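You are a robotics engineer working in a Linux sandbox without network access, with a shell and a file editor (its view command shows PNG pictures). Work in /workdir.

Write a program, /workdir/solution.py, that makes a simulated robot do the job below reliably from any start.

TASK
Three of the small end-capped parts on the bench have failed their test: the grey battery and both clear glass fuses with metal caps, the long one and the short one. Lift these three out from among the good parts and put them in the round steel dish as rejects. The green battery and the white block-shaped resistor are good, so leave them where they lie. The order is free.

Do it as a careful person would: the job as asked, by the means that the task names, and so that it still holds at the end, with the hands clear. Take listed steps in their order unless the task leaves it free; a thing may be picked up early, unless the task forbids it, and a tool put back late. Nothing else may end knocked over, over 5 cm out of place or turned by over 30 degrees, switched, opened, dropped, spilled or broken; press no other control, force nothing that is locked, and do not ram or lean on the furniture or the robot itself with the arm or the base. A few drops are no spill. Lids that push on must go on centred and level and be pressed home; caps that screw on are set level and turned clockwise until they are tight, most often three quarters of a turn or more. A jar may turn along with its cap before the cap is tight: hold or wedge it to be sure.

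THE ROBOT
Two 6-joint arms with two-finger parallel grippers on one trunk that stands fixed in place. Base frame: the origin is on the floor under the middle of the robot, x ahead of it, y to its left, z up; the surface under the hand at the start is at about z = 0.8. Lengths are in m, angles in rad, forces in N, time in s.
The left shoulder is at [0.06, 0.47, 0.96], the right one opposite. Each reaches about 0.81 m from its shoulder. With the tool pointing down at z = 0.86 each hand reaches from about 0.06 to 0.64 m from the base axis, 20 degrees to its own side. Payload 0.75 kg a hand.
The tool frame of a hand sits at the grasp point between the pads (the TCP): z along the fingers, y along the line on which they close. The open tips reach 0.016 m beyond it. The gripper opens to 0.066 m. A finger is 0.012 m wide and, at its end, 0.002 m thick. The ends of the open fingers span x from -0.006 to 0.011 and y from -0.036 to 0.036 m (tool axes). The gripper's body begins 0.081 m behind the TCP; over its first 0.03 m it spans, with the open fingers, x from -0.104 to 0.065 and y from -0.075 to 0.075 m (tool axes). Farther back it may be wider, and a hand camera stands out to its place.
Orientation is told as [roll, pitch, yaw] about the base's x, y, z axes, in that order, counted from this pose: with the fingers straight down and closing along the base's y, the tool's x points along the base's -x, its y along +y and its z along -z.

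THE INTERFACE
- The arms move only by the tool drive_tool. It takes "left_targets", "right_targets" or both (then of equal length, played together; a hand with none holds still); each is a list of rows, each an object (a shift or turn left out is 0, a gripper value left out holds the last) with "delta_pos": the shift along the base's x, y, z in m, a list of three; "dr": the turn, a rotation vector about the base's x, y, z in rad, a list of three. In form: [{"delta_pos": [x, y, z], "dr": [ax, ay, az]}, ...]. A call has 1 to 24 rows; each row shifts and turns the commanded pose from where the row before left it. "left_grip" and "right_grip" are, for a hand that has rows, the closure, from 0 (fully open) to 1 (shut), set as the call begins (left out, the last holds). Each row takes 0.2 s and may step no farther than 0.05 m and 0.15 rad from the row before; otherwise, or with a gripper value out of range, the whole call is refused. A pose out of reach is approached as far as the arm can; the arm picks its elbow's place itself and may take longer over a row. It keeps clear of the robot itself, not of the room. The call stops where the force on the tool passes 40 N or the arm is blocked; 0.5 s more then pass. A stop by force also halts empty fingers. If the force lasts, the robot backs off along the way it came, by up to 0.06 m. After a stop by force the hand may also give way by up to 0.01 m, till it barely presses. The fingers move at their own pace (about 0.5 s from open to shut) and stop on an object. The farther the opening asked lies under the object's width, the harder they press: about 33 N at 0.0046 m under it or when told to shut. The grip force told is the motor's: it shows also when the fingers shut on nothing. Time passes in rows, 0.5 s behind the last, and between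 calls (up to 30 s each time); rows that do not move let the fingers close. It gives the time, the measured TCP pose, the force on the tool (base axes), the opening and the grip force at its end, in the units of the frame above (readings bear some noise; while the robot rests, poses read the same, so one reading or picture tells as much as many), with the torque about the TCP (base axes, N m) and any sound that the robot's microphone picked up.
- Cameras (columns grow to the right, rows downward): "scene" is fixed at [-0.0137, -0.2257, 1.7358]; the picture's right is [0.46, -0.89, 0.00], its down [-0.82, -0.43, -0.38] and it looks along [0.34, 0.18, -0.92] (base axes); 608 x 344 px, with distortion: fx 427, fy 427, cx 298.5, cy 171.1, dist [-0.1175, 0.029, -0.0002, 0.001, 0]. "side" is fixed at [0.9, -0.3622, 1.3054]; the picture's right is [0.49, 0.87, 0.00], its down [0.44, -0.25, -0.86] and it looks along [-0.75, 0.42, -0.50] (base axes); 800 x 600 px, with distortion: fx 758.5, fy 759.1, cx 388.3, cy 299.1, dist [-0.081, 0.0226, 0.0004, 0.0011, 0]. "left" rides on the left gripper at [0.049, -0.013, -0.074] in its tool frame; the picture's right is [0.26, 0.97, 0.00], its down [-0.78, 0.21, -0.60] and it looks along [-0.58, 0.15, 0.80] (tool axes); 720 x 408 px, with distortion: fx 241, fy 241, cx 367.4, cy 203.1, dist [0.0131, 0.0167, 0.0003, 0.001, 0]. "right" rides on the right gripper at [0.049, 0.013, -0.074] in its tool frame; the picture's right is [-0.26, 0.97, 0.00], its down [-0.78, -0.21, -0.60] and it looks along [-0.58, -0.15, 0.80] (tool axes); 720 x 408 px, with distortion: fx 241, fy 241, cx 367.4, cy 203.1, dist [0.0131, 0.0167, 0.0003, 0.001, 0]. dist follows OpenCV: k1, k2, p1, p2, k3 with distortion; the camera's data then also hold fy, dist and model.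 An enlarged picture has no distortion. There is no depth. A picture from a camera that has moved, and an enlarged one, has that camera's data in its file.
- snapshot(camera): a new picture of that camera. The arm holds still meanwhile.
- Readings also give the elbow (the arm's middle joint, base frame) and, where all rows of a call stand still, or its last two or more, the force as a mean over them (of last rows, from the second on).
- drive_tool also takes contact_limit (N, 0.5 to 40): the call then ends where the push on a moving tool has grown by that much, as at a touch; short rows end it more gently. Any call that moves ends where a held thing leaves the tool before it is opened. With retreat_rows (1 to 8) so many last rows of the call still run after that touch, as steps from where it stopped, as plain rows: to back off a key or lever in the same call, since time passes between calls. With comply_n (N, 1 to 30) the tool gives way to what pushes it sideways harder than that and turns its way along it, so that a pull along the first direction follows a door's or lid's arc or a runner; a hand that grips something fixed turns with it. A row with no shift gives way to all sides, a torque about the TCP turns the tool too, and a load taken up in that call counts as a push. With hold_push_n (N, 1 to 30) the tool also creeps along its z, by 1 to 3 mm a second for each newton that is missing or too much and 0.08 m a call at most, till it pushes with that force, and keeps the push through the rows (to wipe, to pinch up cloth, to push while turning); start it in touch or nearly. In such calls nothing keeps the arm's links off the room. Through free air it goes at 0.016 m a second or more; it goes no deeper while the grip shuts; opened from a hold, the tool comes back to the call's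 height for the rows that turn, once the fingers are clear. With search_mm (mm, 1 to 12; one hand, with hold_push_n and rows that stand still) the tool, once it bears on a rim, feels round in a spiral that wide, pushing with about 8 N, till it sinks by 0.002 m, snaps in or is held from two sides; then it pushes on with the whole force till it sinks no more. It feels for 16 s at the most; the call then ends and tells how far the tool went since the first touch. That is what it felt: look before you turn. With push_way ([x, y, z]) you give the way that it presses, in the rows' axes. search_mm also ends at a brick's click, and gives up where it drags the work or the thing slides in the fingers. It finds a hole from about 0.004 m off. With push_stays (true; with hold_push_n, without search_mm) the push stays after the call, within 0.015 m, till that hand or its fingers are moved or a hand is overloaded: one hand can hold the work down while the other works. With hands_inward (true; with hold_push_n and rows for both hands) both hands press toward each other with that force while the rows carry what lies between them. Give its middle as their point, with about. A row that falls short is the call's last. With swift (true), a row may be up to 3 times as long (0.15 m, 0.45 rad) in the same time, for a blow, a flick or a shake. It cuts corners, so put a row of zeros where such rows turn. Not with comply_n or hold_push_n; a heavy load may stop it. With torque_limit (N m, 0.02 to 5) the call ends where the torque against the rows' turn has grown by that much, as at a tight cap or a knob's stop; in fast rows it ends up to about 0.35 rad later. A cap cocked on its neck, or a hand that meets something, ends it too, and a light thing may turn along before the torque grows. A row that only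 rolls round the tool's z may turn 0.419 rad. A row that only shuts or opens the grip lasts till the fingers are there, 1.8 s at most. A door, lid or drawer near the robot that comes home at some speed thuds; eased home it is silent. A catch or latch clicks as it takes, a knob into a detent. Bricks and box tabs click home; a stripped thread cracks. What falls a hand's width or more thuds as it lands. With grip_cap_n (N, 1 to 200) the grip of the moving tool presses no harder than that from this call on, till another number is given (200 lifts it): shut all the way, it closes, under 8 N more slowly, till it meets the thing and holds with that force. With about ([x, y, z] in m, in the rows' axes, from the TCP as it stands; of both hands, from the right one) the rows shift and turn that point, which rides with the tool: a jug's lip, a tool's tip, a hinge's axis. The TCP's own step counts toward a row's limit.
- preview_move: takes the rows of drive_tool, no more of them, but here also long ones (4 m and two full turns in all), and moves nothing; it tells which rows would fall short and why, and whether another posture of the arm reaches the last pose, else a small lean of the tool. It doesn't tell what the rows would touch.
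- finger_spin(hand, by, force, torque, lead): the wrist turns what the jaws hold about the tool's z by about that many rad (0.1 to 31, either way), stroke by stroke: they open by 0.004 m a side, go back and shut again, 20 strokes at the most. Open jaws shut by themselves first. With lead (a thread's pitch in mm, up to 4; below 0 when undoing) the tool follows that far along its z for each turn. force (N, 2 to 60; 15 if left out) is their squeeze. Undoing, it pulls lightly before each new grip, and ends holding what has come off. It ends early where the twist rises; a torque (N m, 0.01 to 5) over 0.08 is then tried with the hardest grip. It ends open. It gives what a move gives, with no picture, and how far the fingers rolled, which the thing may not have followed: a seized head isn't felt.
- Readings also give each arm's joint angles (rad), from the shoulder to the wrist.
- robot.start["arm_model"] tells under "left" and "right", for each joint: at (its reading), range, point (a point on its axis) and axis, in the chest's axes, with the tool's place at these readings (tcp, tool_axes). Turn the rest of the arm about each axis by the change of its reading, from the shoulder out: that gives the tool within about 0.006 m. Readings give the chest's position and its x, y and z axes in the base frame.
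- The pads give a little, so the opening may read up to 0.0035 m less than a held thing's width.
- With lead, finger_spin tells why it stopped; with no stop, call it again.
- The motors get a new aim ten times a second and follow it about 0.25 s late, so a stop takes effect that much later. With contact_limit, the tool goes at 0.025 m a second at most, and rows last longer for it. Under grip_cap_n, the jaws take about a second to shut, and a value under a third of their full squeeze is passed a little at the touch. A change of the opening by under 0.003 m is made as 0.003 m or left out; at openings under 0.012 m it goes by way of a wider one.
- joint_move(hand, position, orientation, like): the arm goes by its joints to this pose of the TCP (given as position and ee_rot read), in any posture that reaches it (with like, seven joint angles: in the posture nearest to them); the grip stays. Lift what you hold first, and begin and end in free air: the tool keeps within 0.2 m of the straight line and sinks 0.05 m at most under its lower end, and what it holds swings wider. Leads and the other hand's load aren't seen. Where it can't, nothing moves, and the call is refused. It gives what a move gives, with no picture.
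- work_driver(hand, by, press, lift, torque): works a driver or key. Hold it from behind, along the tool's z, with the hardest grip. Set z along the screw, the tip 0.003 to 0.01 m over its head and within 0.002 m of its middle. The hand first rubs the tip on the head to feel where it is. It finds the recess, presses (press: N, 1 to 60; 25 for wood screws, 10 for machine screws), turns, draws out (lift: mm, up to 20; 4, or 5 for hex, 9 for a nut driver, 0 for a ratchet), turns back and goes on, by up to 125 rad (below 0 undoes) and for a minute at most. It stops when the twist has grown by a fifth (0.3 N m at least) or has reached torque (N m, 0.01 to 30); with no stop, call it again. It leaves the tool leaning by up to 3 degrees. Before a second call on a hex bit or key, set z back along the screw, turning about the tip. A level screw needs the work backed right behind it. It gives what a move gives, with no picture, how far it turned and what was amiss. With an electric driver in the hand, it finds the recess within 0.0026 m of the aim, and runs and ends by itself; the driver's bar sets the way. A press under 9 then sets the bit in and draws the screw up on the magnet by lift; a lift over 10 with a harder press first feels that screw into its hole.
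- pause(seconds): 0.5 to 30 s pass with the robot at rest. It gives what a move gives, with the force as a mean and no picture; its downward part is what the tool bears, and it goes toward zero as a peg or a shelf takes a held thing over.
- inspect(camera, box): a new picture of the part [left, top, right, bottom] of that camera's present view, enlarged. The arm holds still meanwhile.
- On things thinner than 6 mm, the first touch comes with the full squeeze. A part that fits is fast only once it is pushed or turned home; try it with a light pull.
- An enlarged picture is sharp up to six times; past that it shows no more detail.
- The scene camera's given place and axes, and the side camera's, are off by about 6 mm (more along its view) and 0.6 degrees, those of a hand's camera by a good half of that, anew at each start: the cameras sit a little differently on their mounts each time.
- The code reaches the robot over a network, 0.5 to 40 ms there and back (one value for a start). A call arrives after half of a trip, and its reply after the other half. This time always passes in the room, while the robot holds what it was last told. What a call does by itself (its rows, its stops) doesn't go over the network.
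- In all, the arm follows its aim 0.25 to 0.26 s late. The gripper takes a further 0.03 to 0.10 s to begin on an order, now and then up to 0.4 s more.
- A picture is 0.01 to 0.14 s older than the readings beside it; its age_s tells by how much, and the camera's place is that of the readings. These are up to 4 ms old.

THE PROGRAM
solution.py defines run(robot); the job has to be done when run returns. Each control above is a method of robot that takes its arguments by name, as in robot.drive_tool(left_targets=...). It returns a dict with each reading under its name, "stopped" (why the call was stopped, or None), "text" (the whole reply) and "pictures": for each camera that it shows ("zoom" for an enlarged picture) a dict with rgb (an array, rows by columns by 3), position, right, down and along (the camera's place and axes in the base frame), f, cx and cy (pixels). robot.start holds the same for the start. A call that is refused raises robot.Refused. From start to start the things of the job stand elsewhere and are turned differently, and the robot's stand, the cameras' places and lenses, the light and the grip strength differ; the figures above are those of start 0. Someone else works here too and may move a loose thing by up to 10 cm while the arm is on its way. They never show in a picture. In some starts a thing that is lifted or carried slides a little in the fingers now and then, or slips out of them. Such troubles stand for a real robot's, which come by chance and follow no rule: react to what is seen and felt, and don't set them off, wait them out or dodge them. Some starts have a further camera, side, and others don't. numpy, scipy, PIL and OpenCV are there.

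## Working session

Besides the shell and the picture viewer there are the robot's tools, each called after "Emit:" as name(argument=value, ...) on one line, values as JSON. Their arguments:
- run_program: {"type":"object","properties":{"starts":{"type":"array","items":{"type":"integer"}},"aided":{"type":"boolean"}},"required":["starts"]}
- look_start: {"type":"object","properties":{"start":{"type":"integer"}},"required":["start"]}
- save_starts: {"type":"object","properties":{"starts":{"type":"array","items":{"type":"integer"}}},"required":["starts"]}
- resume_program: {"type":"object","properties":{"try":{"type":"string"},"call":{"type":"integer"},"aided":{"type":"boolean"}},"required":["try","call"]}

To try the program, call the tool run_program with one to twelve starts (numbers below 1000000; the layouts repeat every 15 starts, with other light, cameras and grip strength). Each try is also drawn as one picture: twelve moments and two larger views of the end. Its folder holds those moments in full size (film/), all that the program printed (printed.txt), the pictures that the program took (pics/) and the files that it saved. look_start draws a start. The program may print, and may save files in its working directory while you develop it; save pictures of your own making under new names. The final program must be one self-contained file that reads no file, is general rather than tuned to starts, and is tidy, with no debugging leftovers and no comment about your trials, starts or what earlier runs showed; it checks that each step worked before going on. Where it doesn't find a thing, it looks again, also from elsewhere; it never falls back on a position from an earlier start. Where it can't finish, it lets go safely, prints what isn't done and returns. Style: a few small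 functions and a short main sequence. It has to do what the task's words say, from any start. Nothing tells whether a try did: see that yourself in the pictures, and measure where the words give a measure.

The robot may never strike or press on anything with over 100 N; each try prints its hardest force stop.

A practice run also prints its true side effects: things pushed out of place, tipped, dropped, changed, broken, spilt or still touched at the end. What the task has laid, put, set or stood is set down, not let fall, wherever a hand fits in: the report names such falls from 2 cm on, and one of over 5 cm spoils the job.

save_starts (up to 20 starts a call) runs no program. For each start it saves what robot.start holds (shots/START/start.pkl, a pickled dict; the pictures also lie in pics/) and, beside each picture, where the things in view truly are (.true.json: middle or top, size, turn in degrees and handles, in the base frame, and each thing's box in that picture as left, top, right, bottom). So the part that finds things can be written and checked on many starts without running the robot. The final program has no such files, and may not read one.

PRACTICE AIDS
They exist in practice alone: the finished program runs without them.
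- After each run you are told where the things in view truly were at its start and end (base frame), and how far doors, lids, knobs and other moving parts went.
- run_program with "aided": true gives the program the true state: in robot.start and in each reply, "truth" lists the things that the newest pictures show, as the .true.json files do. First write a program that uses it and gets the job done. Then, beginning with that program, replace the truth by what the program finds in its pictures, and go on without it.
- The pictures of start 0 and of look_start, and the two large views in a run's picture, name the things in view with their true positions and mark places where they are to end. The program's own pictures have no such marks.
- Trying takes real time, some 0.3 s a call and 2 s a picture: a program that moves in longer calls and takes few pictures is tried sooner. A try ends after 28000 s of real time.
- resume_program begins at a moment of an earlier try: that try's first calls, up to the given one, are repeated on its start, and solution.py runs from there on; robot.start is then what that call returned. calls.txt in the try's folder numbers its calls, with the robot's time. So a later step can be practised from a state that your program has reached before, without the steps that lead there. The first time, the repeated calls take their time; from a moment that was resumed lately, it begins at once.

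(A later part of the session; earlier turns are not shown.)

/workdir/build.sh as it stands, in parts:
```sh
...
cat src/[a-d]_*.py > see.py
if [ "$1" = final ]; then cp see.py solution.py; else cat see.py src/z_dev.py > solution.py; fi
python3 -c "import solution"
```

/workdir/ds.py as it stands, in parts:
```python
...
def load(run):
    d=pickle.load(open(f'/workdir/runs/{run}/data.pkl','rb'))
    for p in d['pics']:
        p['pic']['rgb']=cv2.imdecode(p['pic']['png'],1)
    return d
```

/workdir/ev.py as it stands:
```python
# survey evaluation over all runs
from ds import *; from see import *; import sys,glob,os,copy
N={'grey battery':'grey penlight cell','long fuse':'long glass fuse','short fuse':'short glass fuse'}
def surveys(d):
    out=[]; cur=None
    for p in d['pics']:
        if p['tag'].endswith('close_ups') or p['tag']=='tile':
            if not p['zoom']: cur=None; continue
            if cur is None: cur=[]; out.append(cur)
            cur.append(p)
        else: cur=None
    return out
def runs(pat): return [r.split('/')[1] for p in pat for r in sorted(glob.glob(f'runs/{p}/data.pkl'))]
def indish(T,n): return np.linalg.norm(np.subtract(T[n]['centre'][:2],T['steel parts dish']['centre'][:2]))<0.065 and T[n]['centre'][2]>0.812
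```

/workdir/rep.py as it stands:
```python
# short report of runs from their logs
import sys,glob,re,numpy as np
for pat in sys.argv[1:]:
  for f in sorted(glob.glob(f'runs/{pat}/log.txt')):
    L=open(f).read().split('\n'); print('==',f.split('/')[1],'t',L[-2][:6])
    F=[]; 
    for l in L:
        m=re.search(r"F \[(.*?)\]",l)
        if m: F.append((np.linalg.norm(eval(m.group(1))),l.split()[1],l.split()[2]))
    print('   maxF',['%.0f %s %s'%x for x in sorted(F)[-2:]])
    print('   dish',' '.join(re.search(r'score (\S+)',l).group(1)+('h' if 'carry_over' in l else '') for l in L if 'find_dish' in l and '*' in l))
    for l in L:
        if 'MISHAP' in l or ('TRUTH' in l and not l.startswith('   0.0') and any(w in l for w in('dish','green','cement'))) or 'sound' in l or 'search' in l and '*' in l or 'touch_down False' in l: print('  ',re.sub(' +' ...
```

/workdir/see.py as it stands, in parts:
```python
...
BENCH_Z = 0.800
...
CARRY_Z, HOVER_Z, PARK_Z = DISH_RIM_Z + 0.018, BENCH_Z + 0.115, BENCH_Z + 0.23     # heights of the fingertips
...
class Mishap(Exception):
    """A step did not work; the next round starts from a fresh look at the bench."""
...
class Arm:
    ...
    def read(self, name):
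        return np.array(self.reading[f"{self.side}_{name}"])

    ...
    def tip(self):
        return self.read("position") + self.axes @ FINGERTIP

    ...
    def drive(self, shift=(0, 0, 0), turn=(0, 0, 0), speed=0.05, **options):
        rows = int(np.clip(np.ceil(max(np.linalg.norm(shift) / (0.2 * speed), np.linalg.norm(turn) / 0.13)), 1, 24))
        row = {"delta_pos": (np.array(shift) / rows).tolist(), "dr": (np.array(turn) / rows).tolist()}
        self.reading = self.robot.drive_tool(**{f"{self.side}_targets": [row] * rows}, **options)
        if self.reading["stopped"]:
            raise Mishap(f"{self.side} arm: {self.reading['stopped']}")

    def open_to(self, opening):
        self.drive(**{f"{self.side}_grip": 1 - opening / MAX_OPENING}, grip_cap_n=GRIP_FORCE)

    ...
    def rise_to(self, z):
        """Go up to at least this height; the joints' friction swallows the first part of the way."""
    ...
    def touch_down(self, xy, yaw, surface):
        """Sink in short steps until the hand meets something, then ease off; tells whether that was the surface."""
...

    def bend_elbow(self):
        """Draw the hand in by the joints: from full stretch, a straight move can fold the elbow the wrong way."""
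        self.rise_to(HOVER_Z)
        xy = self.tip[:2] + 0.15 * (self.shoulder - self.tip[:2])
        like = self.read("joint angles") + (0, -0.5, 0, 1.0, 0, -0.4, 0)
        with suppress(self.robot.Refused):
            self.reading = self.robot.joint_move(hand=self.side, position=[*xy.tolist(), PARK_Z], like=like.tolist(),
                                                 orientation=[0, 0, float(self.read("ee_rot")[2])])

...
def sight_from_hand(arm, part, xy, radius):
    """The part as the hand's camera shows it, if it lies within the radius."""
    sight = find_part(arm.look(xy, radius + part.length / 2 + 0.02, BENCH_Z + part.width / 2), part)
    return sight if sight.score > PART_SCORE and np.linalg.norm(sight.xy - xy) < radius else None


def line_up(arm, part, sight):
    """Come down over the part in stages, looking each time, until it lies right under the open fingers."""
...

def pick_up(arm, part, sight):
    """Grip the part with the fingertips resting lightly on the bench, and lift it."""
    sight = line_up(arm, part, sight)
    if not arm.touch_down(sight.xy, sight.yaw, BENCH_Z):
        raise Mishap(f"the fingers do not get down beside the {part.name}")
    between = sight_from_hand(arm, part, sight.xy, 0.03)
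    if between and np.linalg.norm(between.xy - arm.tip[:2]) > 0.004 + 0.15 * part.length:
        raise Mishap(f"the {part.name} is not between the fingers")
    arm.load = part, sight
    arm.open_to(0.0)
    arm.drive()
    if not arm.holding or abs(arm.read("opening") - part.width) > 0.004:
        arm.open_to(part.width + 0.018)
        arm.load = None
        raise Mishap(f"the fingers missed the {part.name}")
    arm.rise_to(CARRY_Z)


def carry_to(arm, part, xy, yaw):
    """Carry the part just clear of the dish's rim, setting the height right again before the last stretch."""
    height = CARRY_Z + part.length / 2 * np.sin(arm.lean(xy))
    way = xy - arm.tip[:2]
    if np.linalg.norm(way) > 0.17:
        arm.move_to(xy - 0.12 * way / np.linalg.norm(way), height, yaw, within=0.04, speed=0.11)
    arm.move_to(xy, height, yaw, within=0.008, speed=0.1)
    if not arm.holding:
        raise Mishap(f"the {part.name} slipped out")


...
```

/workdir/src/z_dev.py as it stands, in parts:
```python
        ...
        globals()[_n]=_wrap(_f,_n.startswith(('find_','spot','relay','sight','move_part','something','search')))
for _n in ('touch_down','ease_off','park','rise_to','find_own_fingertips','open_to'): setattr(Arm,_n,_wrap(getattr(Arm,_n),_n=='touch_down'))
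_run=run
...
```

```bash
cd /workdir; awk '$1>50 && $1<82' runs/015_start123/log.txt | sed 's/q \[[^]]*\]//' | grep -v 'sight_from_hand grey' | cut -c1-180 | sed -n 1,45p; cat t23.py; python3 - <<'E'
import pickle,cv2,numpy as np
D=pickle.load(open('runs/015_start123/data.pkl','rb'))
ps=[p for p in D['pics'] if p['cam']=='right' and 29<p['t']<85]
print([(p['n'],p['t']) for p in ps])
sel=[ps[0],ps[2],ps[-2],ps[-1]]
im=[cv2.imdecode(p['pic']['png'],1)[...,::-1] for p in sel]
cv2.imwrite('v/m.png',np.vstack([np.hstack(im[:2]),np.hstack(im[2:])]))
E
```

```text
  50.3  #50 clear_hands/park r d [45.3, -577.0, 138.0] [0.3057, -0.6057, 1.069] [-0.005, -0.049, 0.0] F [-7.9, 6.0, -8.5]  op 0.0319 0.1  
  50.3 * survey/find_dish xy [0.3368, -0.3408] yaw 0 score 1.00
  50.3 * something_new_in_dish False
  50.3 * next_reject/find_part grey battery xy [0.244, -0.044] yaw 78 score 0.81
  50.3 * next_reject/find_part long fuse xy [0.3696, -0.2352] yaw 0 score 1.00
  50.3 * next_reject/find_part short fuse xy [0.3536, -0.188] yaw 138 score 0.87
  50.3 * move_part/spot_in_dish grey battery [0.01, -0.0204] tip [0.3025, -0.6058, 1.0528]
  55.1  #63 line_up/open_to r d [0.0, 0.0, 0.0] [0.3058, -0.6076, 1.0698] [-0.004, -0.047, -0.004] F [-8.0, 5.7, -7.8]  op 0.066 0.1  
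  59.3  #64 pick_up/line_up r d [-61.0, 567.5, -138.8] [0.2442, -0.0469, 0.9277] [-0.005, 0.003, 1.355] F [-6.5, -14.7, -1.4]  op 0.066 0.0  
  60.7  #65 pick_up/line_up r d [0.6, 6.8, -36.7] [0.247, -0.035, 0.8943] [0.0, -0.007, 1.363] F [0.3, 0.7, 5.1]  op 0.066 0.0  
  61.4  #66 pick_up/line_up r d [-2.2, -5.1, -3.3] [0.2433, -0.0398, 0.8854] [0.007, 0.005, 1.369] F [3.2, 6.8, 2.6]  op 0.066 0.0  
  62.1  #67 pick_up/line_up r d [1.5, -0.3, 5.6] [0.2433, -0.0422, 0.8855] [0.004, 0.018, 1.359] F [-2.1, -4.0, -3.7]  op 0.066 0.1  
  62.1 * sight_from_hand/find_part grey battery xy [0.2574, -0.0378] yaw 72 score 0.96
  64.1  #69 line_up/open_to r d [0.0, 0.0, 0.0] [0.2436, -0.0417, 0.8856] [0.002, 0.014, 1.36] F [3.9, 9.6, 0.3]  op 0.0319 0.1  
  65.0  #70 pick_up/line_up r d [15.0, 7.7, 5.4] [0.2566, -0.0343, 0.8986] [-0.003, -0.014, 1.267] F [-8.0, -16.3, -0.6]  op 0.0319 0.1  
  65.7  #71 pick_up/line_up r d [2.0, 0.3, -7.6] [0.2585, -0.0337, 0.8917] [-0.005, 0.002, 1.251] F [-7.7, -16.9, -1.1]  op 0.0319 0.1  
  65.7 * sight_from_hand/find_part grey battery xy [0.2564, -0.0372] yaw 72 score 0.93
  67.1  #73 pick_up/line_up r d [-0.9, 0.3, -31.7] [0.2595, -0.0311, 0.8635] [-0.004, -0.008, 1.251] F [0.6, 2.0, 5.5]  op 0.0319 0.1  
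  67.8  #74 pick_up/line_up r d [-1.9, -2.3, -3.5] [0.2578, -0.0328, 0.8593] [0.003, -0.002, 1.253] F [1.4, 3.1, 5.2]  op 0.0319 0.0  
  67.8 * sight_from_hand/find_part grey battery xy [0.2578, -0.0382] yaw 72 score 0.94
  68.8  #76 pick_up/line_up r d [1.2, -1.6, -19.3] [0.2589, -0.0353, 0.8413] [0.005, -0.002, 1.262] F [0.4, 3.0, 4.6]  op 0.0319 0.0  
  68.8 * sight_from_hand/find_part grey battery xy [0.26, -0.0376] yaw 72 score 0.90
  69.7  #78 pick_up/touch_down r d [1.1, 0.8, -5.0] [0.2602, -0.0357, 0.8337] [-0.004, 0.006, 1.256] F [0.2, 0.2, 5.0]  op 0.0319 0.0  
  70.6  #79 pick_up/touch_down r d [0.5, 0.9, -5.0] [0.2608, -0.0339, 0.83] [-0.002, -0.005, 1.257] F [0.5, 3.5, 5.1]  op 0.0319 0.0  
  71.5  #80 pick_up/touch_down r d [0.2, 0.1, -5.0] [0.2599, -0.0354, 0.8228] [0.005, 0.005, 1.256] F [-6.3, -10.6, 1.6]  op 0.0319 0.1  
  72.2  #81 pick_up/touch_down r d [0.6, 0.8, -3.0] [0.261, -0.0338, 0.8215] [0.004, -0.002, 1.259] F [-1.1, -3.0, 3.6]  op 0.0319 0.1  
  72.9  #82 pick_up/touch_down r d [0.1, 0.0, -3.0] [0.2616, -0.0335, 0.8201] [0.0, -0.004, 1.258] F [1.0, -0.2, 7.9]  op 0.0319 0.5  
  73.6  #83 pick_up/touch_down r d [-0.2, -0.1, -3.0] [0.2615, -0.0335, 0.8202] [-0.005, -0.002, 1.255] F [-5.9, -14.4, 9.9]  op 0.0319 0.3  
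  74.3  #84 touch_down/ease_off r d [0.0, 0.0, 5.1] [0.2614, -0.0337, 0.8202] [-0.005, 0.0, 1.25] F [-7.9, -13.4, 3.0]  op 0.0319 0.5  
  75.0  #85 touch_down/ease_off r d [0.0, 0.0, 3.0] [0.2608, -0.0355, 0.8203] [-0.005, 0.009, 1.25] F [-5.4, -12.0, 1.2]  op 0.0319 0.0  
  75.7  #86 touch_down/ease_off r d [0.0, 0.0, 3.0] [0.2607, -0.036, 0.8211] [-0.005, 0.014, 1.25] F [-6.8, -14.2, 1.1]  op 0.0319 0.1  
  75.7 * pick_up/touch_down True tip [0.2594, -0.04, 0.8052]
  75.7 * sight_from_hand/find_part grey battery xy [0.2602, -0.0374] yaw 78 score 0.69
  77.3  #88 pick_up/open_to r d [0.0, 0.0, 0.0] [0.2606, -0.0362, 0.8212] [-0.005, 0.016, 1.251] F [-1.7, -3.2, 2.0]  op 0.013 19.0  
  78.0  #89 move_part/pick_up r d [0.0, 0.0, 0.0] [0.2606, -0.036, 0.8212] [-0.005, 0.016, 1.251] F [-1.1, -3.7, 1.0]  op 0.013 18.5  
  78.0       TRUTH grey penlight cell [0.262, -0.043, 0.846] 73.0 2
  79.5  #90 pick_up/rise_to r d [0.0, 0.0, 56.7] [0.2599, -0.0378, 0.8598] [0.0, 0.049, 1.251] F [0.4, -0.4, -9.0]  op 0.013 18.5  
  79.5       TRUTH grey penlight cell [0.263, -0.04, 0.864] 73.0 0
  80.4  #91 pick_up/rise_to r d [0.7, 1.8, 18.1] [0.2613, -0.0362, 0.8779] [-0.005, 0.021, 1.251] F [1.4, 0.4, -9.4]  op 0.013 18.7  
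  80.4       TRUTH grey penlight cell [0.298, -0.227, 0.879] 27.0 4
from ev import *; from mont import mont; from t5 import rgbview,g; from t9 import scoremaps
ims=[]
for a in sys.argv[1:]:
    run,k=a.split('@'); k=int(k); d=load(run); e=[e for e in d['ev'] if e['f']=='sight_from_hand' and e['npic']-1==k][0]; p=d['pics'][k]; T=p['truth']; A=around(e['tip'][:2],0.1)
    v=TopView([p['pic']],A,0.807); M=scoremaps(v)[REJECTS[0]]; near=np.linalg.norm(v.xy-T[N['grey battery']]['centre'][:2],axis=-1)<0.025
    i=np.unravel_index(np.where(near,-9,M).argmax(),M.shape); im=rgbview([p['pic']],A,0.807); cv2.circle(im,(int(i[1]),int(i[0])),8,(0,255,255),1); ims.append(im)
    print(a,e['part'],v.xy[i],M[i],{n[:6]:t['centre'][:2] for n,t in T.items()})
mont(ims,'v/m.png',4,375,375)
[(35, 29.9), (44, 36.2), (68, 62.1), (72, 65.7), (75, 67.8), (77, 68.8), (87, 75.7), (94, 84.8)]
```

View /workdir/v/m.png

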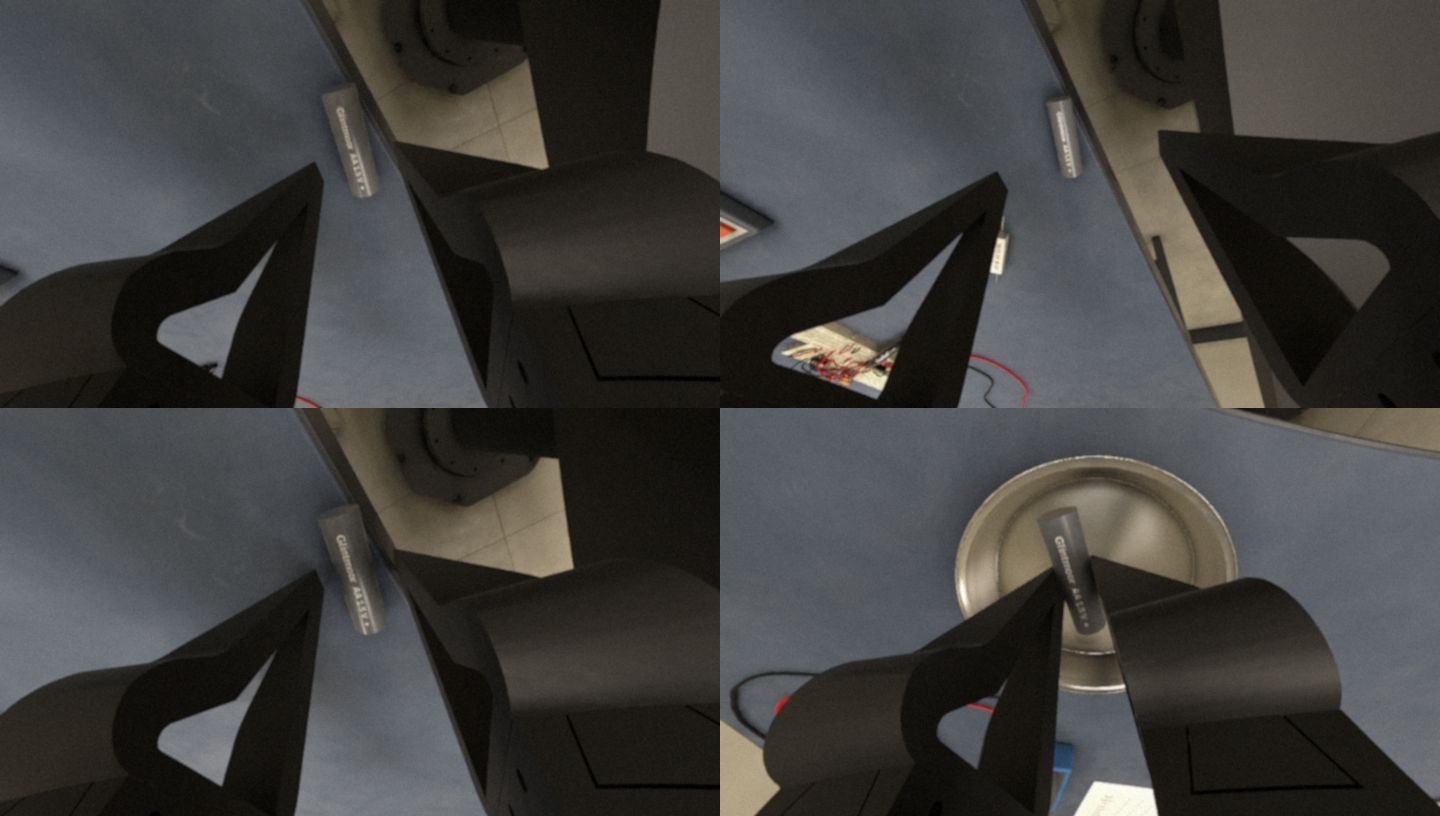

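```bash
cd /workdir; awk '$1>36 && $1<53' runs/015_start533/log.txt | sed 's/q \[[^]]*\]//' | cut -c1-260; grep -h "open_to.*op 0.0[0-2].* [0-9][0-9]\.[0-9] " runs/*/log.txt | grep pick_up/open_to | sed 's/.*op //' | awk '{print $1}' | sort | uniq -c
```

```text
  36.5  #44 pick_up/touch_down r d [0.3, 0.3, -3.0] [0.3399, -0.0205, 0.8185] [-0.002, 0.002, 1.468] F [1.1, 0.8, 14.8]  op 0.0327 1.7  
  37.2  #45 touch_down/ease_off r d [0.0, 0.0, 8.0] [0.3395, -0.0208, 0.8186] [0.0, 0.003, 1.463] F [-9.7, -15.7, 2.0]  op 0.0323 0.5  
  37.9  #46 touch_down/ease_off r d [0.0, 0.0, 3.0] [0.3393, -0.0214, 0.8189] [0.0, 0.009, 1.461] F [-8.2, -12.8, 0.4]  op 0.0323 0.0  
  37.9 * pick_up/touch_down True tip [0.3388, -0.0255, 0.8029]
  37.9 * sight_from_hand/find_part grey battery xy [0.3418, -0.0166] yaw 84 score 0.51
  37.9 * pick_up/sight_from_hand grey battery xy [0.3418, -0.0166] yaw 84 score 0.51 tip [0.3388, -0.0255, 0.8029]
  39.5  #48 pick_up/open_to r d [0.0, 0.0, 0.0] [0.3402, -0.0214, 0.8193] [-0.003, 0.01, 1.459] F [-6.2, -9.9, 1.6]  op 0.0129 15.9  
  40.2  #49 move_part/pick_up r d [0.0, 0.0, 0.0] [0.3402, -0.0213, 0.8193] [-0.003, 0.01, 1.459] F [-6.6, -8.8, 1.9]  op 0.0129 15.7  
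  40.2       TRUTH grey penlight cell [0.335, -0.035, 0.807] -99.0 48
  42.6  #50 pick_up/rise_to r d [0.0, 0.0, 58.7] [0.3389, -0.0248, 0.8568] [0.009, 0.046, 1.457] F [7.5, 12.5, 1.6]  op 0.0004 0.0 stopped in row 5 (right hand): the held thing left the tool; the commanded pose is now the measured one 
  42.6 ! MISHAP right arm: stopped in row 5 (right hand): the held thing left the tool; the commanded pose is now the measured one
  44.0  #51 park/rise_to r d [0.0, 0.0, 51.0] [0.3377, -0.0269, 0.8573] [0.014, 0.055, 1.459] F [7.7, 12.0, 2.3]  op 0.0004 0.1 stopped in row 1 (right hand): the held thing left the tool; the commanded pose is now the measured one 
  44.0 ! MISHAP right arm: stopped in row 1 (right hand): the held thing left the tool; the commanded pose is now the measured one
  45.5  #52 park/rise_to r d [0.0, -0.0, 50.5] [0.3369, -0.0287, 0.8919] [0.028, 0.086, 1.457] F [-0.8, -0.1, -7.0]  op 0.0004 0.1  
  46.4  #53 park/rise_to r d [0.8, 1.8, 15.9] [0.3384, -0.0266, 0.909] [0.014, 0.056, 1.459] F [5.6, 7.2, -4.6]  op 0.0004 0.1  
  50.1  #54 clear_hands/park r d [-34.4, -584.5, 137.0] [0.3051, -0.6038, 1.0689] [-0.019, -0.044, 0.005] F [-8.4, 4.4, -7.7]  op 0.0004 0.0  
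  50.1 * survey/find_dish xy [0.3296, -0.3576] yaw 0 score 0.68
  50.1 * something_new_in_dish False
  50.1 * next_reject/find_part grey battery xy [0.332, -0.0408] yaw 78 score 0.92
  50.1 * next_reject/find_part long fuse xy [0.3272, -0.2384] yaw 0 score 0.94
  50.1 * next_reject/find_part short fuse xy [0.3808, -0.2128] yaw 114 score 0.96
  50.1 * move_part/spot_in_dish grey battery [-0.0004, -0.0004] tip [0.3018, -0.6041, 1.0527]
      2 0.0044
      9 0.0046
      6 0.0047
     16 0.0048
      6 0.0049
     29 0.005
     20 0.0051
      4 0.0052
      3 0.0129
     12 0.013
     11 0.0131
     15 0.0132
     12 0.0133
      1 0.0134
      1 0.0135
      1 0.0253
```

```bash
cd /workdir; python3 - <<'E'
p='src/c_move.py'; s=open(p).read()
s=s.replace('''    def bend_elbow(self):''','''    def lift_slightly(self):
        height = self.tip[2]
        for _ in range(5):
            if self.tip[2] < height + 0.001:
                self.drive((0, 0, 0.003))

    def bend_elbow(self):''')
open(p,'w').write(s)
p='src/d_job.py'; s=open(p).read()
if 'def pick_up' not in s: p='src/c_move.py'; s=open(p).read()
old=s[s.index('def pick_up'):s.index('def carry_to')]
new='''def grip(arm, part, sight):
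    """Shut the fingers on the part; where they stall early, as on the bench's edge, try again a little higher."""
    for _ in range(3):
        arm.load = part, sight
        arm.open_to(0.0)
        arm.drive()
        excess = arm.read("opening") - part.width
        if arm.holding and abs(excess) < 0.004:
            return
        arm.open_to(part.width + 0.018)
        arm.load = None
        if excess < 0:
            break
        arm.lift_slightly()
    raise Mishap(f"the fingers missed the {part.name}")


def pick_up(arm, part, sight):
    """Grip the part with the fingertips resting lightly on the bench, and lift it."""
    sight = line_up(arm, part, sight)
    if not arm.touch_down(sight.xy, sight.yaw, BENCH_Z):
        raise Mishap(f"the fingers do not get down beside the {part.name}")
    between = sight_from_hand(arm, part, sight.xy, 0.03)
    if between and np.linalg.norm(between.xy - arm.tip[:2]) > 0.004 + 0.15 * part.length:
        raise Mishap(f"the {part.name} is not between the fingers")
    grip(arm, part, sight)
    arm.rise_to(CARRY_Z)


'''
s=s.replace(old,new); open(p,'w').write(s); print(p)
p='src/z_dev.py'; s=open(p).read()
s=s.replace("('touch_down','ease_off',","('touch_down','lift_slightly','ease_off',"); open(p,'w').write(s)
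E
./build.sh; awk 'length>120{print FILENAME": "FNR": "length}' see.py; cut -c1-40 runs/015_start123/calls.txt | sed -n 42,47p
```

```text
src/d_job.py
42 35.5 s drive_tool
43 36.2 s drive_tool
44 36.2 s snapshot
45 42.2 s drive_tool
46 42.9 s drive_tool
47 43.8 s drive_tool
```

Emit:
run_program(starts=[123,513,528,543,558,573], aided=true)

```text
start 123: the program ran to its end; ended at 166 s after 214 calls; force stops 0; side effects: none; picture: runs/016_start123/film.png
truly, at the start (base frame, m): grey penlight cell middle [0.262, -0.041, 0.807], turned 72.0 degrees; steel parts dish middle [0.35, -0.339, 0.821], turned -102.0 degrees; long glass fuse middle [0.387, -0.233, 0.803], turned -3.0 degrees; short glass fuse middle [0.372, -0.185, 0.803], turned 137.0 degrees; green penlight cell middle [0.494, -0.18, 0.807], turned 73.0 degrees; cement power resistor middle [0.37, 0.029, 0.804], turned -131.0 degrees; calculator clear key middle [0.541, -0.09, 0.816], slid to -0.0 (shut 0.0, open 0.002); calculator zero key middle [0.541, -0.113, 0.816], slid to -0.0 (shut 0.0, open 0.002); calculator equals key middle [0.541, -0.136, 0.816], slid to -0.0 (shut 0.0, open 0.002); calculator one key middle [0.564, -0.09, 0.816], slid to -0.0 (shut 0.0, open 0.002); red meter lead plug middle [0.606, -0.363, 0.84], turned -90.0 degrees; calculator plus key middle [0.541, -0.159, 0.816], slid to -0.0 (shut 0.0, open 0.002); calculator two key middle [0.564, -0.113, 0.816], slid to -0.0 (shut 0.0, open 0.002); black meter lead plug middle [0.606, -0.337, 0.84], turned -90.0 degrees; calculator three key middle [0.564, -0.136, 0.816], slid to -0.0 (shut 0.0, open 0.002); calculator four key middle [0.586, -0.09, 0.816], slid to -0.0 (shut 0.0, open 0.002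)
truly, at the end (base frame, m): grey penlight cell middle [0.356, -0.365, 0.821], turned 23.0 degrees; steel parts dish middle [0.35, -0.339, 0.821], turned -101.0 degrees; long glass fuse middle [0.317, -0.332, 0.817], turned 31.0 degrees; short glass fuse middle [0.363, -0.331, 0.817], turned -153.0 degrees; green penlight cell middle [0.494, -0.18, 0.807], turned 73.0 degrees; cement power resistor middle [0.37, 0.029, 0.804], turned -131.0 degrees; red meter lead middle [0.62, -0.542, 0.806]; black meter lead middle [0.626, -0.544, 0.806]; pliers middle [0.63, 0.762, 0.808], turned -10.0 degrees; red meter probe middle [0.646, -0.54, 0.806], turned -90.0 degrees; red meter lead plug middle [0.606, -0.363, 0.84], turned -90.0 degrees
truly, parts that move: calculator clear key slides from 0 (shut) to 2 (open) mm: -0 at the start, -0 to -0 on the way, -0 at the end; calculator zero key slides from 0 (shut) to 2 (open) mm: -0 at the start, -0 to -0 on the way, -0 at the end; calculator equals key slides from 0 (shut) to 2 (open) mm: -0 at the start, -0 to -0 on the way, -0 at the end; calculator one key slides from 0 (shut) to 2 (open) mm: -0 at the start, -0 to -0 on the way, -0 at the end; calculator plus key slides from 0 (shut) to 2 (open) mm: -0 at the start, -0 to -0 on the way, -0 at the end; calculator two key slides from 0 (shut) to 2 (open) mm: -0 at the start, -0 to -0 on the way, -0 at the end; calculator three key slides from 0 (shut) to 2 (open) mm: -0 at the start, -0 to -0 on the way, -0 at the end; calculator four key slides from 0 (shut) to 2 (open) mm: -0 at the start, -0 to -0 on the way, -0 at the end
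Looking again: the grey battery is not where it was seen.
The grey battery and both fuses lie in the dish.

start 513: the program ran to its end; ended at 150 s after 194 calls; force stops 0; side effects: none; picture: runs/016_start513/film.png
truly, at the start (base frame, m): grey penlight cell middle [0.262, -0.041, 0.807], turned 72.0 degrees; steel parts dish middle [0.35, -0.339, 0.821], turned -102.0 degrees; long glass fuse middle [0.387, -0.233, 0.803], turned -3.0 degrees; short glass fuse middle [0.372, -0.185, 0.803], turned 137.0 degrees; green penlight cell middle [0.494, -0.18, 0.807], turned 73.0 degrees; cement power resistor middle [0.37, 0.029, 0.804], turned -131.0 degrees; calculator clear key middle [0.541, -0.091, 0.816], slid to -0.0 (shut 0.0, open 0.002); calculator zero key middle [0.541, -0.114, 0.816], slid to -0.0 (shut 0.0, open 0.002); calculator equals key middle [0.541, -0.137, 0.816], slid to -0.0 (shut 0.0, open 0.002); pen click button middle [0.541, 0.101, 0.804], slid to -0.0 (shut 0.0, open 0.006); calculator one key middle [0.564, -0.091, 0.816], slid to -0.0 (shut 0.0, open 0.002); calculator plus key middle [0.541, -0.16, 0.816], slid to -0.0 (shut 0.0, open 0.002); calculator two key middle [0.564, -0.114, 0.816], slid to -0.0 (shut 0.0, open 0.002); calculator three key middle [0.564, -0.137, 0.816], slid to -0.0 (shut 0.0, open 0.002); calculator four key middle [0.586, -0.091, 0.816], slid to -0.0 (shut 0.0, open 0.002); calculator minus key middle [0.564, -0.16, 0.816], slid to -0.0 (shut 0.0, open 0.002)
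truly, at the end (base frame, m): grey penlight cell middle [0.36, -0.359, 0.821], turned 24.0 degrees; steel parts dish middle [0.35, -0.338, 0.821], turned -101.0 degrees; long glass fuse middle [0.344, -0.309, 0.817], turned 34.0 degrees; short glass fuse middle [0.37, -0.313, 0.817], turned -150.0 degrees; green penlight cell middle [0.494, -0.18, 0.807], turned 73.0 degrees; cement power resistor middle [0.37, 0.029, 0.804], turned -131.0 degrees; red meter lead middle [0.62, -0.542, 0.806]; black meter lead middle [0.626, -0.544, 0.806]; pliers middle [0.63, 0.762, 0.808], turned -10.0 degrees; red meter lead plug middle [0.606, -0.363, 0.84], turned -90.0 degrees
truly, parts that move: calculator clear key slides from 0 (shut) to 2 (open) mm: -0 at the start, -0 to -0 on the way, -0 at the end; calculator zero key slides from 0 (shut) to 2 (open) mm: -0 at the start, -0 to -0 on the way, -0 at the end; calculator equals key slides from 0 (shut) to 2 (open) mm: -0 at the start, -0 to -0 on the way, -0 at the end; pen click button slides from 0 (shut) to 6 (open) mm: -0 at the start, -0 to -0 on the way, -0 at the end; calculator one key slides from 0 (shut) to 2 (open) mm: -0 at the start, -0 to -0 on the way, -0 at the end; calculator plus key slides from 0 (shut) to 2 (open) mm: -0 at the start, -0 to -0 on the way, -0 at the end; calculator two key slides from 0 (shut) to 2 (open) mm: -0 at the start, -0 to -0 on the way, -0 at the end; calculator three key slides from 0 (shut) to 2 (open) mm: -0 at the start, -0 to -0 on the way, -0 at the end
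The grey battery and both fuses lie in the dish.

start 528: the program ran to its end; ended at 168 s after 217 calls; force stops 0; side effects: none; picture: runs/016_start528/film.png
truly, at the start (base frame, m): grey penlight cell middle [0.262, -0.041, 0.807], turned 72.0 degrees; steel parts dish middle [0.35, -0.339, 0.821], turned -102.0 degrees; long glass fuse middle [0.387, -0.233, 0.803], turned -4.0 degrees; short glass fuse middle [0.372, -0.185, 0.803], turned 137.0 degrees; green penlight cell middle [0.494, -0.18, 0.807], turned 72.0 degrees; cement power resistor middle [0.37, 0.029, 0.804], turned -132.0 degrees; calculator clear key middle [0.541, -0.091, 0.816], slid to -0.0 (shut 0.0, open 0.002); calculator zero key middle [0.541, -0.114, 0.816], slid to -0.0 (shut 0.0, open 0.002); calculator equals key middle [0.541, -0.137, 0.816], slid to -0.0 (shut 0.0, open 0.002); pen click button middle [0.541, 0.101, 0.804], slid to -0.0 (shut 0.0, open 0.006); calculator one key middle [0.564, -0.091, 0.816], slid to -0.0 (shut 0.0, open 0.002); calculator plus key middle [0.541, -0.16, 0.816], slid to -0.0 (shut 0.0, open 0.002); calculator two key middle [0.564, -0.114, 0.816], slid to -0.0 (shut 0.0, open 0.002); red meter lead plug middle [0.606, -0.363, 0.84], turned -90.0 degrees; black meter lead plug middle [0.606, -0.337, 0.84], turned -90.0 degrees; calculator three key middle [0.564, -0.137, 0.816], slid to -0.0 (shut 0.0, open 0.002)
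truly, at the end (base frame, m): grey penlight cell middle [0.356, -0.358, 0.821], turned 24.0 degrees; steel parts dish middle [0.35, -0.339, 0.821], turned -101.0 degrees; long glass fuse middle [0.341, -0.309, 0.817], turned 33.0 degrees; short glass fuse middle [0.369, -0.315, 0.817], turned -150.0 degrees; green penlight cell middle [0.494, -0.18, 0.807], turned 72.0 degrees; cement power resistor middle [0.37, 0.029, 0.804], turned -132.0 degrees; red meter lead middle [0.619, -0.542, 0.806]; black meter lead middle [0.626, -0.544, 0.806]; pliers middle [0.63, 0.762, 0.808], turned -10.0 degrees; red meter probe middle [0.646, -0.54, 0.806], turned -90.0 degrees; red meter lead plug middle [0.606, -0.363, 0.84], turned -90.0 degrees
truly, parts that move: calculator clear key slides from 0 (shut) to 2 (open) mm: -0 at the start, -0 to -0 on the way, -0 at the end; calculator zero key slides from 0 (shut) to 2 (open) mm: -0 at the start, -0 to -0 on the way, -0 at the end; calculator equals key slides from 0 (shut) to 2 (open) mm: -0 at the start, -0 to -0 on the way, -0 at the end; pen click button slides from 0 (shut) to 6 (open) mm: -0 at the start, -0 to -0 on the way, -0 at the end; calculator one key slides from 0 (shut) to 2 (open) mm: -0 at the start, -0 to -0 on the way, -0 at the end; calculator plus key slides from 0 (shut) to 2 (open) mm: -0 at the start, -0 to -0 on the way, -0 at the end; calculator two key slides from 0 (shut) to 2 (open) mm: -0 at the start, -0 to -0 on the way, -0 at the end; calculator three key slides from 0 (shut) to 2 (open) mm: -0 at the start, -0 to -0 on the way, -0 at the end
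Looking again: the grey battery is not where it was seen.
The grey battery and both fuses lie in the dish.

start 543: the program ran to its end; ended at 148 s after 185 calls; force stops 0; side effects: none; picture: runs/016_start543/film.png
truly, at the start (base frame, m): grey penlight cell middle [0.262, -0.041, 0.807], turned 72.0 degrees; steel parts dish middle [0.35, -0.339, 0.821], turned -102.0 degrees; long glass fuse middle [0.387, -0.233, 0.803], turned -3.0 degrees; short glass fuse middle [0.372, -0.185, 0.803], turned 137.0 degrees; green penlight cell middle [0.494, -0.18, 0.807], turned 73.0 degrees; cement power resistor middle [0.37, 0.029, 0.804], turned -131.0 degrees; red supply lead middle [0.611, 0.388, 0.814]; black supply lead middle [0.645, 0.354, 0.815]; black meter lead plug middle [0.606, -0.337, 0.84], turned -90.0 degrees; red meter lead plug middle [0.606, -0.363, 0.84], turned -90.0 degrees; calculator plus key middle [0.541, -0.16, 0.816], slid to -0.0 (shut 0.0, open 0.002); red lead alligator clip middle [0.588, 0.173, 0.803], turned -104.0 degrees; black supply lead plug middle [0.784, 0.463, 0.874], turned -90.0 degrees; red supply lead plug middle [0.784, 0.497, 0.874], turned -90.0 degrees; calculator equals key middle [0.541, -0.137, 0.816], slid to -0.0 (shut 0.0, open 0.002); calculator minus key middle [0.564, -0.16, 0.816], slid to -0.0 (shut 0.0, open 0.002)
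truly, at the end (base frame, m): grey penlight cell middle [0.357, -0.357, 0.821], turned 23.0 degrees; steel parts dish middle [0.348, -0.337, 0.821], turned -103.0 degrees; long glass fuse middle [0.338, -0.308, 0.817], turned 31.0 degrees; short glass fuse middle [0.319, -0.339, 0.817], turned -151.0 degrees; green penlight cell middle [0.494, -0.18, 0.807], turned 73.0 degrees; cement power resistor middle [0.37, 0.029, 0.804], turned -131.0 degrees; red meter lead middle [0.62, -0.542, 0.806]; black meter lead middle [0.626, -0.544, 0.806]; pliers middle [0.63, 0.762, 0.808], turned -10.0 degrees; red meter probe middle [0.646, -0.54, 0.806], turned -90.0 degrees; red supply lead middle [0.611, 0.388, 0.814]; red meter lead plug middle [0.606, -0.363, 0.84], turned -90.0 degrees; black meter probe middle [0.646, -0.485, 0.806], turned -90.0 degrees
truly, parts that move: calculator plus key slides from 0 (shut) to 2 (open) mm: -0 at the start, -0 to -0 on the way, -0 at the end; calculator equals key slides from 0 (shut) to 2 (open) mm: -0 at the start, -0 to -0 on the way, -0 at the end; calculator minus key slides from 0 (shut) to 2 (open) mm: -0 at the start, -0 to -0 on the way, -0 at the end; calculator zero key slides from 0 (shut) to 2 (open) mm: -0 at the start, -0 to -0 on the way, -0 at the end; calculator three key slides from 0 (shut) to 2 (open) mm: -0 at the start, -0 to -0 on the way, -0 at the end; calculator times key slides from 0 (shut) to 2 (open) mm: -0 at the start, -0 to -0 on the way, -0 at the end; calculator clear key slides from 0 (shut) to 2 (open) mm: -0 at the start, -0 to -0 on the way, -0 at the end; calculator one key slides from 0 (shut) to 2 (open) mm: -0 at the start, -0 to -0 on the way, -0 at the end
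The grey battery and both fuses lie in the dish.

start 558: the program ran to its end; ended at 147 s after 195 calls; force stops 0; side effects: none; picture: runs/016_start558/film.png
truly, at the start (base frame, m): grey penlight cell middle [0.262, -0.041, 0.807], turned 72.0 degrees; steel parts dish middle [0.35, -0.339, 0.821], turned -102.0 degrees; long glass fuse middle [0.387, -0.233, 0.803], turned -4.0 degrees; short glass fuse middle [0.372, -0.185, 0.803], turned 137.0 degrees; green penlight cell middle [0.494, -0.18, 0.807], turned 72.0 degrees; cement power resistor middle [0.37, 0.029, 0.804], turned -132.0 degrees; calculator clear key middle [0.541, -0.091, 0.816], slid to -0.0 (shut 0.0, open 0.002); calculator zero key middle [0.541, -0.114, 0.816], slid to -0.0 (shut 0.0, open 0.002); red meter lead plug middle [0.606, -0.363, 0.84], turned -90.0 degrees; black meter lead plug middle [0.606, -0.337, 0.84], turned -90.0 degrees; calculator equals key middle [0.541, -0.137, 0.816], slid to -0.0 (shut 0.0, open 0.002); calculator one key middle [0.564, -0.091, 0.816], slid to -0.0 (shut 0.0, open 0.002); calculator two key middle [0.564, -0.114, 0.816], slid to -0.0 (shut 0.0, open 0.002); calculator plus key middle [0.541, -0.16, 0.816], slid to -0.0 (shut 0.0, open 0.002); calculator three key middle [0.564, -0.137, 0.816], slid to -0.0 (shut 0.0, open 0.002); calculator four key middle [0.586, -0.091, 0.816], slid to -0.0 (shut 0.0, open 0.002)
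truly, at the end (base frame, m): grey penlight cell middle [0.36, -0.356, 0.821], turned 24.0 degrees; steel parts dish middle [0.35, -0.339, 0.821], turned -101.0 degrees; long glass fuse middle [0.34, -0.311, 0.817], turned 33.0 degrees; short glass fuse middle [0.371, -0.315, 0.817], turned -150.0 degrees; green penlight cell middle [0.494, -0.18, 0.807], turned 72.0 degrees; cement power resistor middle [0.37, 0.029, 0.804], turned -132.0 degrees; red meter lead middle [0.619, -0.542, 0.806]; black meter lead middle [0.626, -0.544, 0.806]; pliers middle [0.63, 0.762, 0.808], turned -10.0 degrees; red meter probe middle [0.646, -0.54, 0.806], turned -90.0 degrees; red meter lead plug middle [0.606, -0.363, 0.84], turned -90.0 degrees; red supply lead middle [0.611, 0.388, 0.814]
truly, parts that move: calculator clear key slides from 0 (shut) to 2 (open) mm: -0 at the start, -0 to -0 on the way, -0 at the end; calculator zero key slides from 0 (shut) to 2 (open) mm: -0 at the start, -0 to -0 on the way, -0 at the end; calculator equals key slides from 0 (shut) to 2 (open) mm: -0 at the start, -0 to -0 on the way, -0 at the end; calculator one key slides from 0 (shut) to 2 (open) mm: -0 at the start, -0 to -0 on the way, -0 at the end; calculator two key slides from 0 (shut) to 2 (open) mm: -0 at the start, -0 to -0 on the way, -0 at the end; calculator plus key slides from 0 (shut) to 2 (open) mm: -0 at the start, -0 to -0 on the way, -0 at the end; calculator three key slides from 0 (shut) to 2 (open) mm: -0 at the start, -0 to -0 on the way, -0 at the end; calculator four key slides from 0 (shut) to 2 (open) mm: -0 at the start, -0 to -0 on the way, -0 at the end
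The grey battery and both fuses lie in the dish.

start 573: the program ran to its end; ended at 155 s after 190 calls; force stops 0; side effects: none; picture: runs/016_start573/film.png
truly, at the start (base frame, m): grey penlight cell middle [0.262, -0.041, 0.807], turned 72.0 degrees; steel parts dish middle [0.35, -0.339, 0.821], turned -102.0 degrees; long glass fuse middle [0.387, -0.233, 0.803], turned -4.0 degrees; short glass fuse middle [0.372, -0.185, 0.803], turned 137.0 degrees; green penlight cell middle [0.494, -0.18, 0.807], turned 72.0 degrees; cement power resistor middle [0.37, 0.029, 0.804], turned -132.0 degrees; calculator clear key middle [0.541, -0.091, 0.816], slid to -0.0 (shut 0.0, open 0.002); calculator zero key middle [0.541, -0.114, 0.816], slid to -0.0 (shut 0.0, open 0.002); pen click button middle [0.541, 0.101, 0.804], slid to -0.0 (shut 0.0, open 0.006); calculator equals key middle [0.541, -0.137, 0.816], slid to -0.0 (shut 0.0, open 0.002); calculator one key middle [0.564, -0.091, 0.816], slid to -0.0 (shut 0.0, open 0.002); calculator two key middle [0.564, -0.114, 0.816], slid to -0.0 (shut 0.0, open 0.002); calculator plus key middle [0.541, -0.16, 0.816], slid to -0.0 (shut 0.0, open 0.002); calculator three key middle [0.564, -0.137, 0.816], slid to -0.0 (shut 0.0, open 0.002); calculator four key middle [0.586, -0.091, 0.816], slid to -0.0 (shut 0.0, open 0.002); calculator minus key middle [0.564, -0.16, 0.816], slid to -0.0 (shut 0.0, open 0.002)
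truly, at the end (base frame, m): grey penlight cell middle [0.339, -0.297, 0.821], turned 36.0 degrees; steel parts dish middle [0.35, -0.338, 0.821], turned -100.0 degrees; long glass fuse middle [0.372, -0.314, 0.817], turned 29.0 degrees; short glass fuse middle [0.377, -0.33, 0.817], turned -154.0 degrees; green penlight cell middle [0.494, -0.18, 0.807], turned 72.0 degrees; cement power resistor middle [0.37, 0.029, 0.804], turned -132.0 degrees; red meter lead middle [0.619, -0.542, 0.806]; black meter lead middle [0.626, -0.544, 0.806]; pliers middle [0.63, 0.762, 0.808], turned -10.0 degrees; red meter probe middle [0.646, -0.54, 0.806], turned -90.0 degrees; red meter lead plug middle [0.606, -0.363, 0.84], turned -90.0 degrees
truly, parts that move: calculator clear key slides from 0 (shut) to 2 (open) mm: -0 at the start, -0 to -0 on the way, -0 at the end; calculator zero key slides from 0 (shut) to 2 (open) mm: -0 at the start, -0 to -0 on the way, -0 at the end; pen click button slides from 0 (shut) to 6 (open) mm: -0 at the start, -0 to -0 on the way, -0 at the end; calculator equals key slides from 0 (shut) to 2 (open) mm: -0 at the start, -0 to -0 on the way, -0 at the end; calculator one key slides from 0 (shut) to 2 (open) mm: -0 at the start, -0 to -0 on the way, -0 at the end; calculator two key slides from 0 (shut) to 2 (open) mm: -0 at the start, -0 to -0 on the way, -0 at the end; calculator plus key slides from 0 (shut) to 2 (open) mm: -0 at the start, -0 to -0 on the way, -0 at the end; calculator three key slides from 0 (shut) to 2 (open) mm: -0 at the start, -0 to -0 on the way, -0 at the end
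The grey battery and both fuses lie in the dish.
```

```bash
cd /workdir; grep -c lift_slightly runs/016*/log.txt; python3 rep.py '016*'; grep -n "TRUTH grey\|spot_in\|set_down/open_to\|carry_over_dish/find" runs/016_start573/log.txt | sed 's/q \[[^]]*\]//' | cut -c1-170; grep -h "TRUTH grey" runs/016_start123/log.txt runs/016_start528/log.txt | head -30
```

```text
runs/016_start123/log.txt:0
runs/016_start513/log.txt:0
runs/016_start528/log.txt:0
runs/016_start543/log.txt:0
runs/016_start558/log.txt:0
runs/016_start573/log.txt:0
== 016_start123 t  166.2
   maxF ['18 #28 pick_up/line_up', '18 #29 pick_up/line_up']
   dish 1.00 1.00 0.60h 1.00 0.54h 1.00 0.53h 1.00
    28.2 ! MISHAP the grey battery is not where it was seen
== 016_start513 t  149.3
   maxF ['18 #23 pick_up/line_up', '19 #101 pick_up/touch_down']
   dish 0.98 0.57h 0.97 0.50h 0.97 0.52h 0.97
== 016_start528 t  167.6
   maxF ['21 #30 pick_up/line_up', '21 #31 pick_up/line_up']
   dish 0.94 0.94 0.50h 0.94 0.45h 0.94 0.45h 0.94
    26.9 ! MISHAP the grey battery is not where it was seen
== 016_start543 t  148.2
   maxF ['17 #21 pick_up/line_up', '18 #26 pick_up/line_up']
   dish 0.90 0.56h 0.90 0.53h 0.91 0.55h 0.90
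    141.9 TRUTH steel parts dish [0.348, -0.337, 0.821] -103.0 0
== 016_start558 t  146.6
   maxF ['18 #24 pick_up/line_up', '19 #60 set_down/touch_down']
   dish 1.00 0.53h 1.00 0.48h 1.00 0.49h 1.00
== 016_start573 t  154.8
   maxF ['19 #22 pick_up/line_up', '21 #26 pick_up/line_up']
   dish 0.99 0.44h 0.99 0.40h 0.94 0.40h 0.94
1:   0.0       TRUTH grey penlight cell [0.262, -0.041, 0.807] 72.0 0
20:  11.8 * move_part/spot_in_dish grey battery [0.0004, 0.0236] tip [0.3002, -0.6096, 1.0273]
51:  37.1       TRUTH grey penlight cell [0.264, -0.043, 0.807] 74.0 43
54:  39.7       TRUTH grey penlight cell [0.263, -0.045, 0.852] 73.0 43
56:  41.2       TRUTH grey penlight cell [0.265, -0.042, 0.865] 73.0 43
58:  42.2       TRUTH grey penlight cell [0.312, -0.218, 0.878] 28.0 47
60:  44.5       TRUTH grey penlight cell [0.34, -0.34, 0.867] 27.0 45
62:  46.4 * carry_over_dish/find_dish xy [0.3508, -0.3348] yaw 0 score 0.44
63:  46.4       TRUTH grey penlight cell [0.352, -0.317, 0.87] 30.0 45
65:  47.4       TRUTH grey penlight cell [0.357, -0.312, 0.833] 31.0 45
67:  48.8       TRUTH grey penlight cell [0.357, -0.31, 0.83] 31.0 45
69:  49.7       TRUTH grey penlight cell [0.354, -0.312, 0.825] 32.0 46
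71:  50.6       TRUTH grey penlight cell [0.354, -0.312, 0.822] 31.0 46
77:  54.5  #60 set_down/open_to r d [0.0, 0.0, 0.0] [0.3539, -0.3094, 0.8322] [0.002, 0.007, 0.496] F [1.4, 1.3, -0.7]  op 0.0282 0.1  
88:  60.1 * move_part/spot_in_dish long fuse [0.0228, 0.0172] tip [0.3048, -0.6041, 1.0403]
132:  92.3 * carry_over_dish/find_dish xy [0.3508, -0.3316] yaw 0 score 0.40
151: 101.6       TRUTH grey penlight cell [0.338, -0.297, 0.821] 36.0 135
153: 102.6  #120 set_down/open_to r d [0.0, 0.0, 0.0] [0.3758, -0.3154, 0.8312] [-0.007, 0.012, 0.462] F [2.5, -0.5, 1.6]  op 0.0198 0.1  
164: 108.1 * move_part/spot_in_dish short fuse [0.0292, 0.0044] tip [0.3054, -0.6051, 1.0421]
204: 139.8 * carry_over_dish/find_dish xy [0.3492, -0.3324] yaw 0 score 0.40
223: 149.1  #175 set_down/open_to r d [0.0, 0.0, 0.0] [0.3792, -0.3267, 0.8312] [-0.002, 0.007, 0.424] F [-5.1, -2.8, 0.1]  op 0.0192 0.0  
   0.0       TRUTH grey penlight cell [0.262, -0.041, 0.807] 72.0 0
  26.2       TRUTH grey penlight cell [0.279, -0.055, 0.807] 73.0 73
  27.5       TRUTH grey penlight cell [0.302, -0.081, 0.807] 63.0 56
  58.3       TRUTH grey penlight cell [0.3, -0.085, 0.848] 62.0 57
  59.8       TRUTH grey penlight cell [0.302, -0.081, 0.864] 62.0 57
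  60.7       TRUTH grey penlight cell [0.313, -0.226, 0.877] 28.0 56
  62.6       TRUTH grey penlight cell [0.318, -0.351, 0.869] 28.0 57
  64.5       TRUTH grey penlight cell [0.351, -0.364, 0.869] 23.0 57
  65.4       TRUTH grey penlight cell [0.361, -0.362, 0.837] 23.0 57
  66.7       TRUTH grey penlight cell [0.358, -0.362, 0.833] 23.0 57
  67.6       TRUTH grey penlight cell [0.355, -0.361, 0.829] 23.0 57
  68.5       TRUTH grey penlight cell [0.353, -0.361, 0.825] 24.0 57
  69.2       TRUTH grey penlight cell [0.355, -0.362, 0.823] 23.0 57
  72.0       TRUTH grey penlight cell [0.353, -0.36, 0.821] 23.0 43
 160.8       TRUTH grey penlight cell [0.356, -0.365, 0.821] 23.0 91
   0.0       TRUTH grey penlight cell [0.262, -0.041, 0.807] 72.0 0
  25.1       TRUTH grey penlight cell [0.282, -0.091, 0.807] 101.0 59
  26.0       TRUTH grey penlight cell [0.287, -0.102, 0.807] 105.0 54
  57.1       TRUTH grey penlight cell [0.283, -0.108, 0.85] 103.0 75
  58.6       TRUTH grey penlight cell [0.287, -0.102, 0.865] 103.0 77
  59.5       TRUTH grey penlight cell [0.314, -0.232, 0.877] 25.0 81
  62.3       TRUTH grey penlight cell [0.337, -0.354, 0.867] 25.0 78
  64.2       TRUTH grey penlight cell [0.358, -0.359, 0.872] 23.0 78
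  65.2       TRUTH grey penlight cell [0.363, -0.356, 0.838] 23.0 78
  66.5       TRUTH grey penlight cell [0.359, -0.358, 0.834] 23.0 78
  67.2       TRUTH grey penlight cell [0.359, -0.359, 0.83] 23.0 78
  68.1       TRUTH grey penlight cell [0.359, -0.358, 0.826] 23.0 78
  68.8       TRUTH grey penlight cell [0.358, -0.358, 0.823] 23.0 78
  71.7       TRUTH grey penlight cell [0.356, -0.358, 0.821] 24.0 80
```

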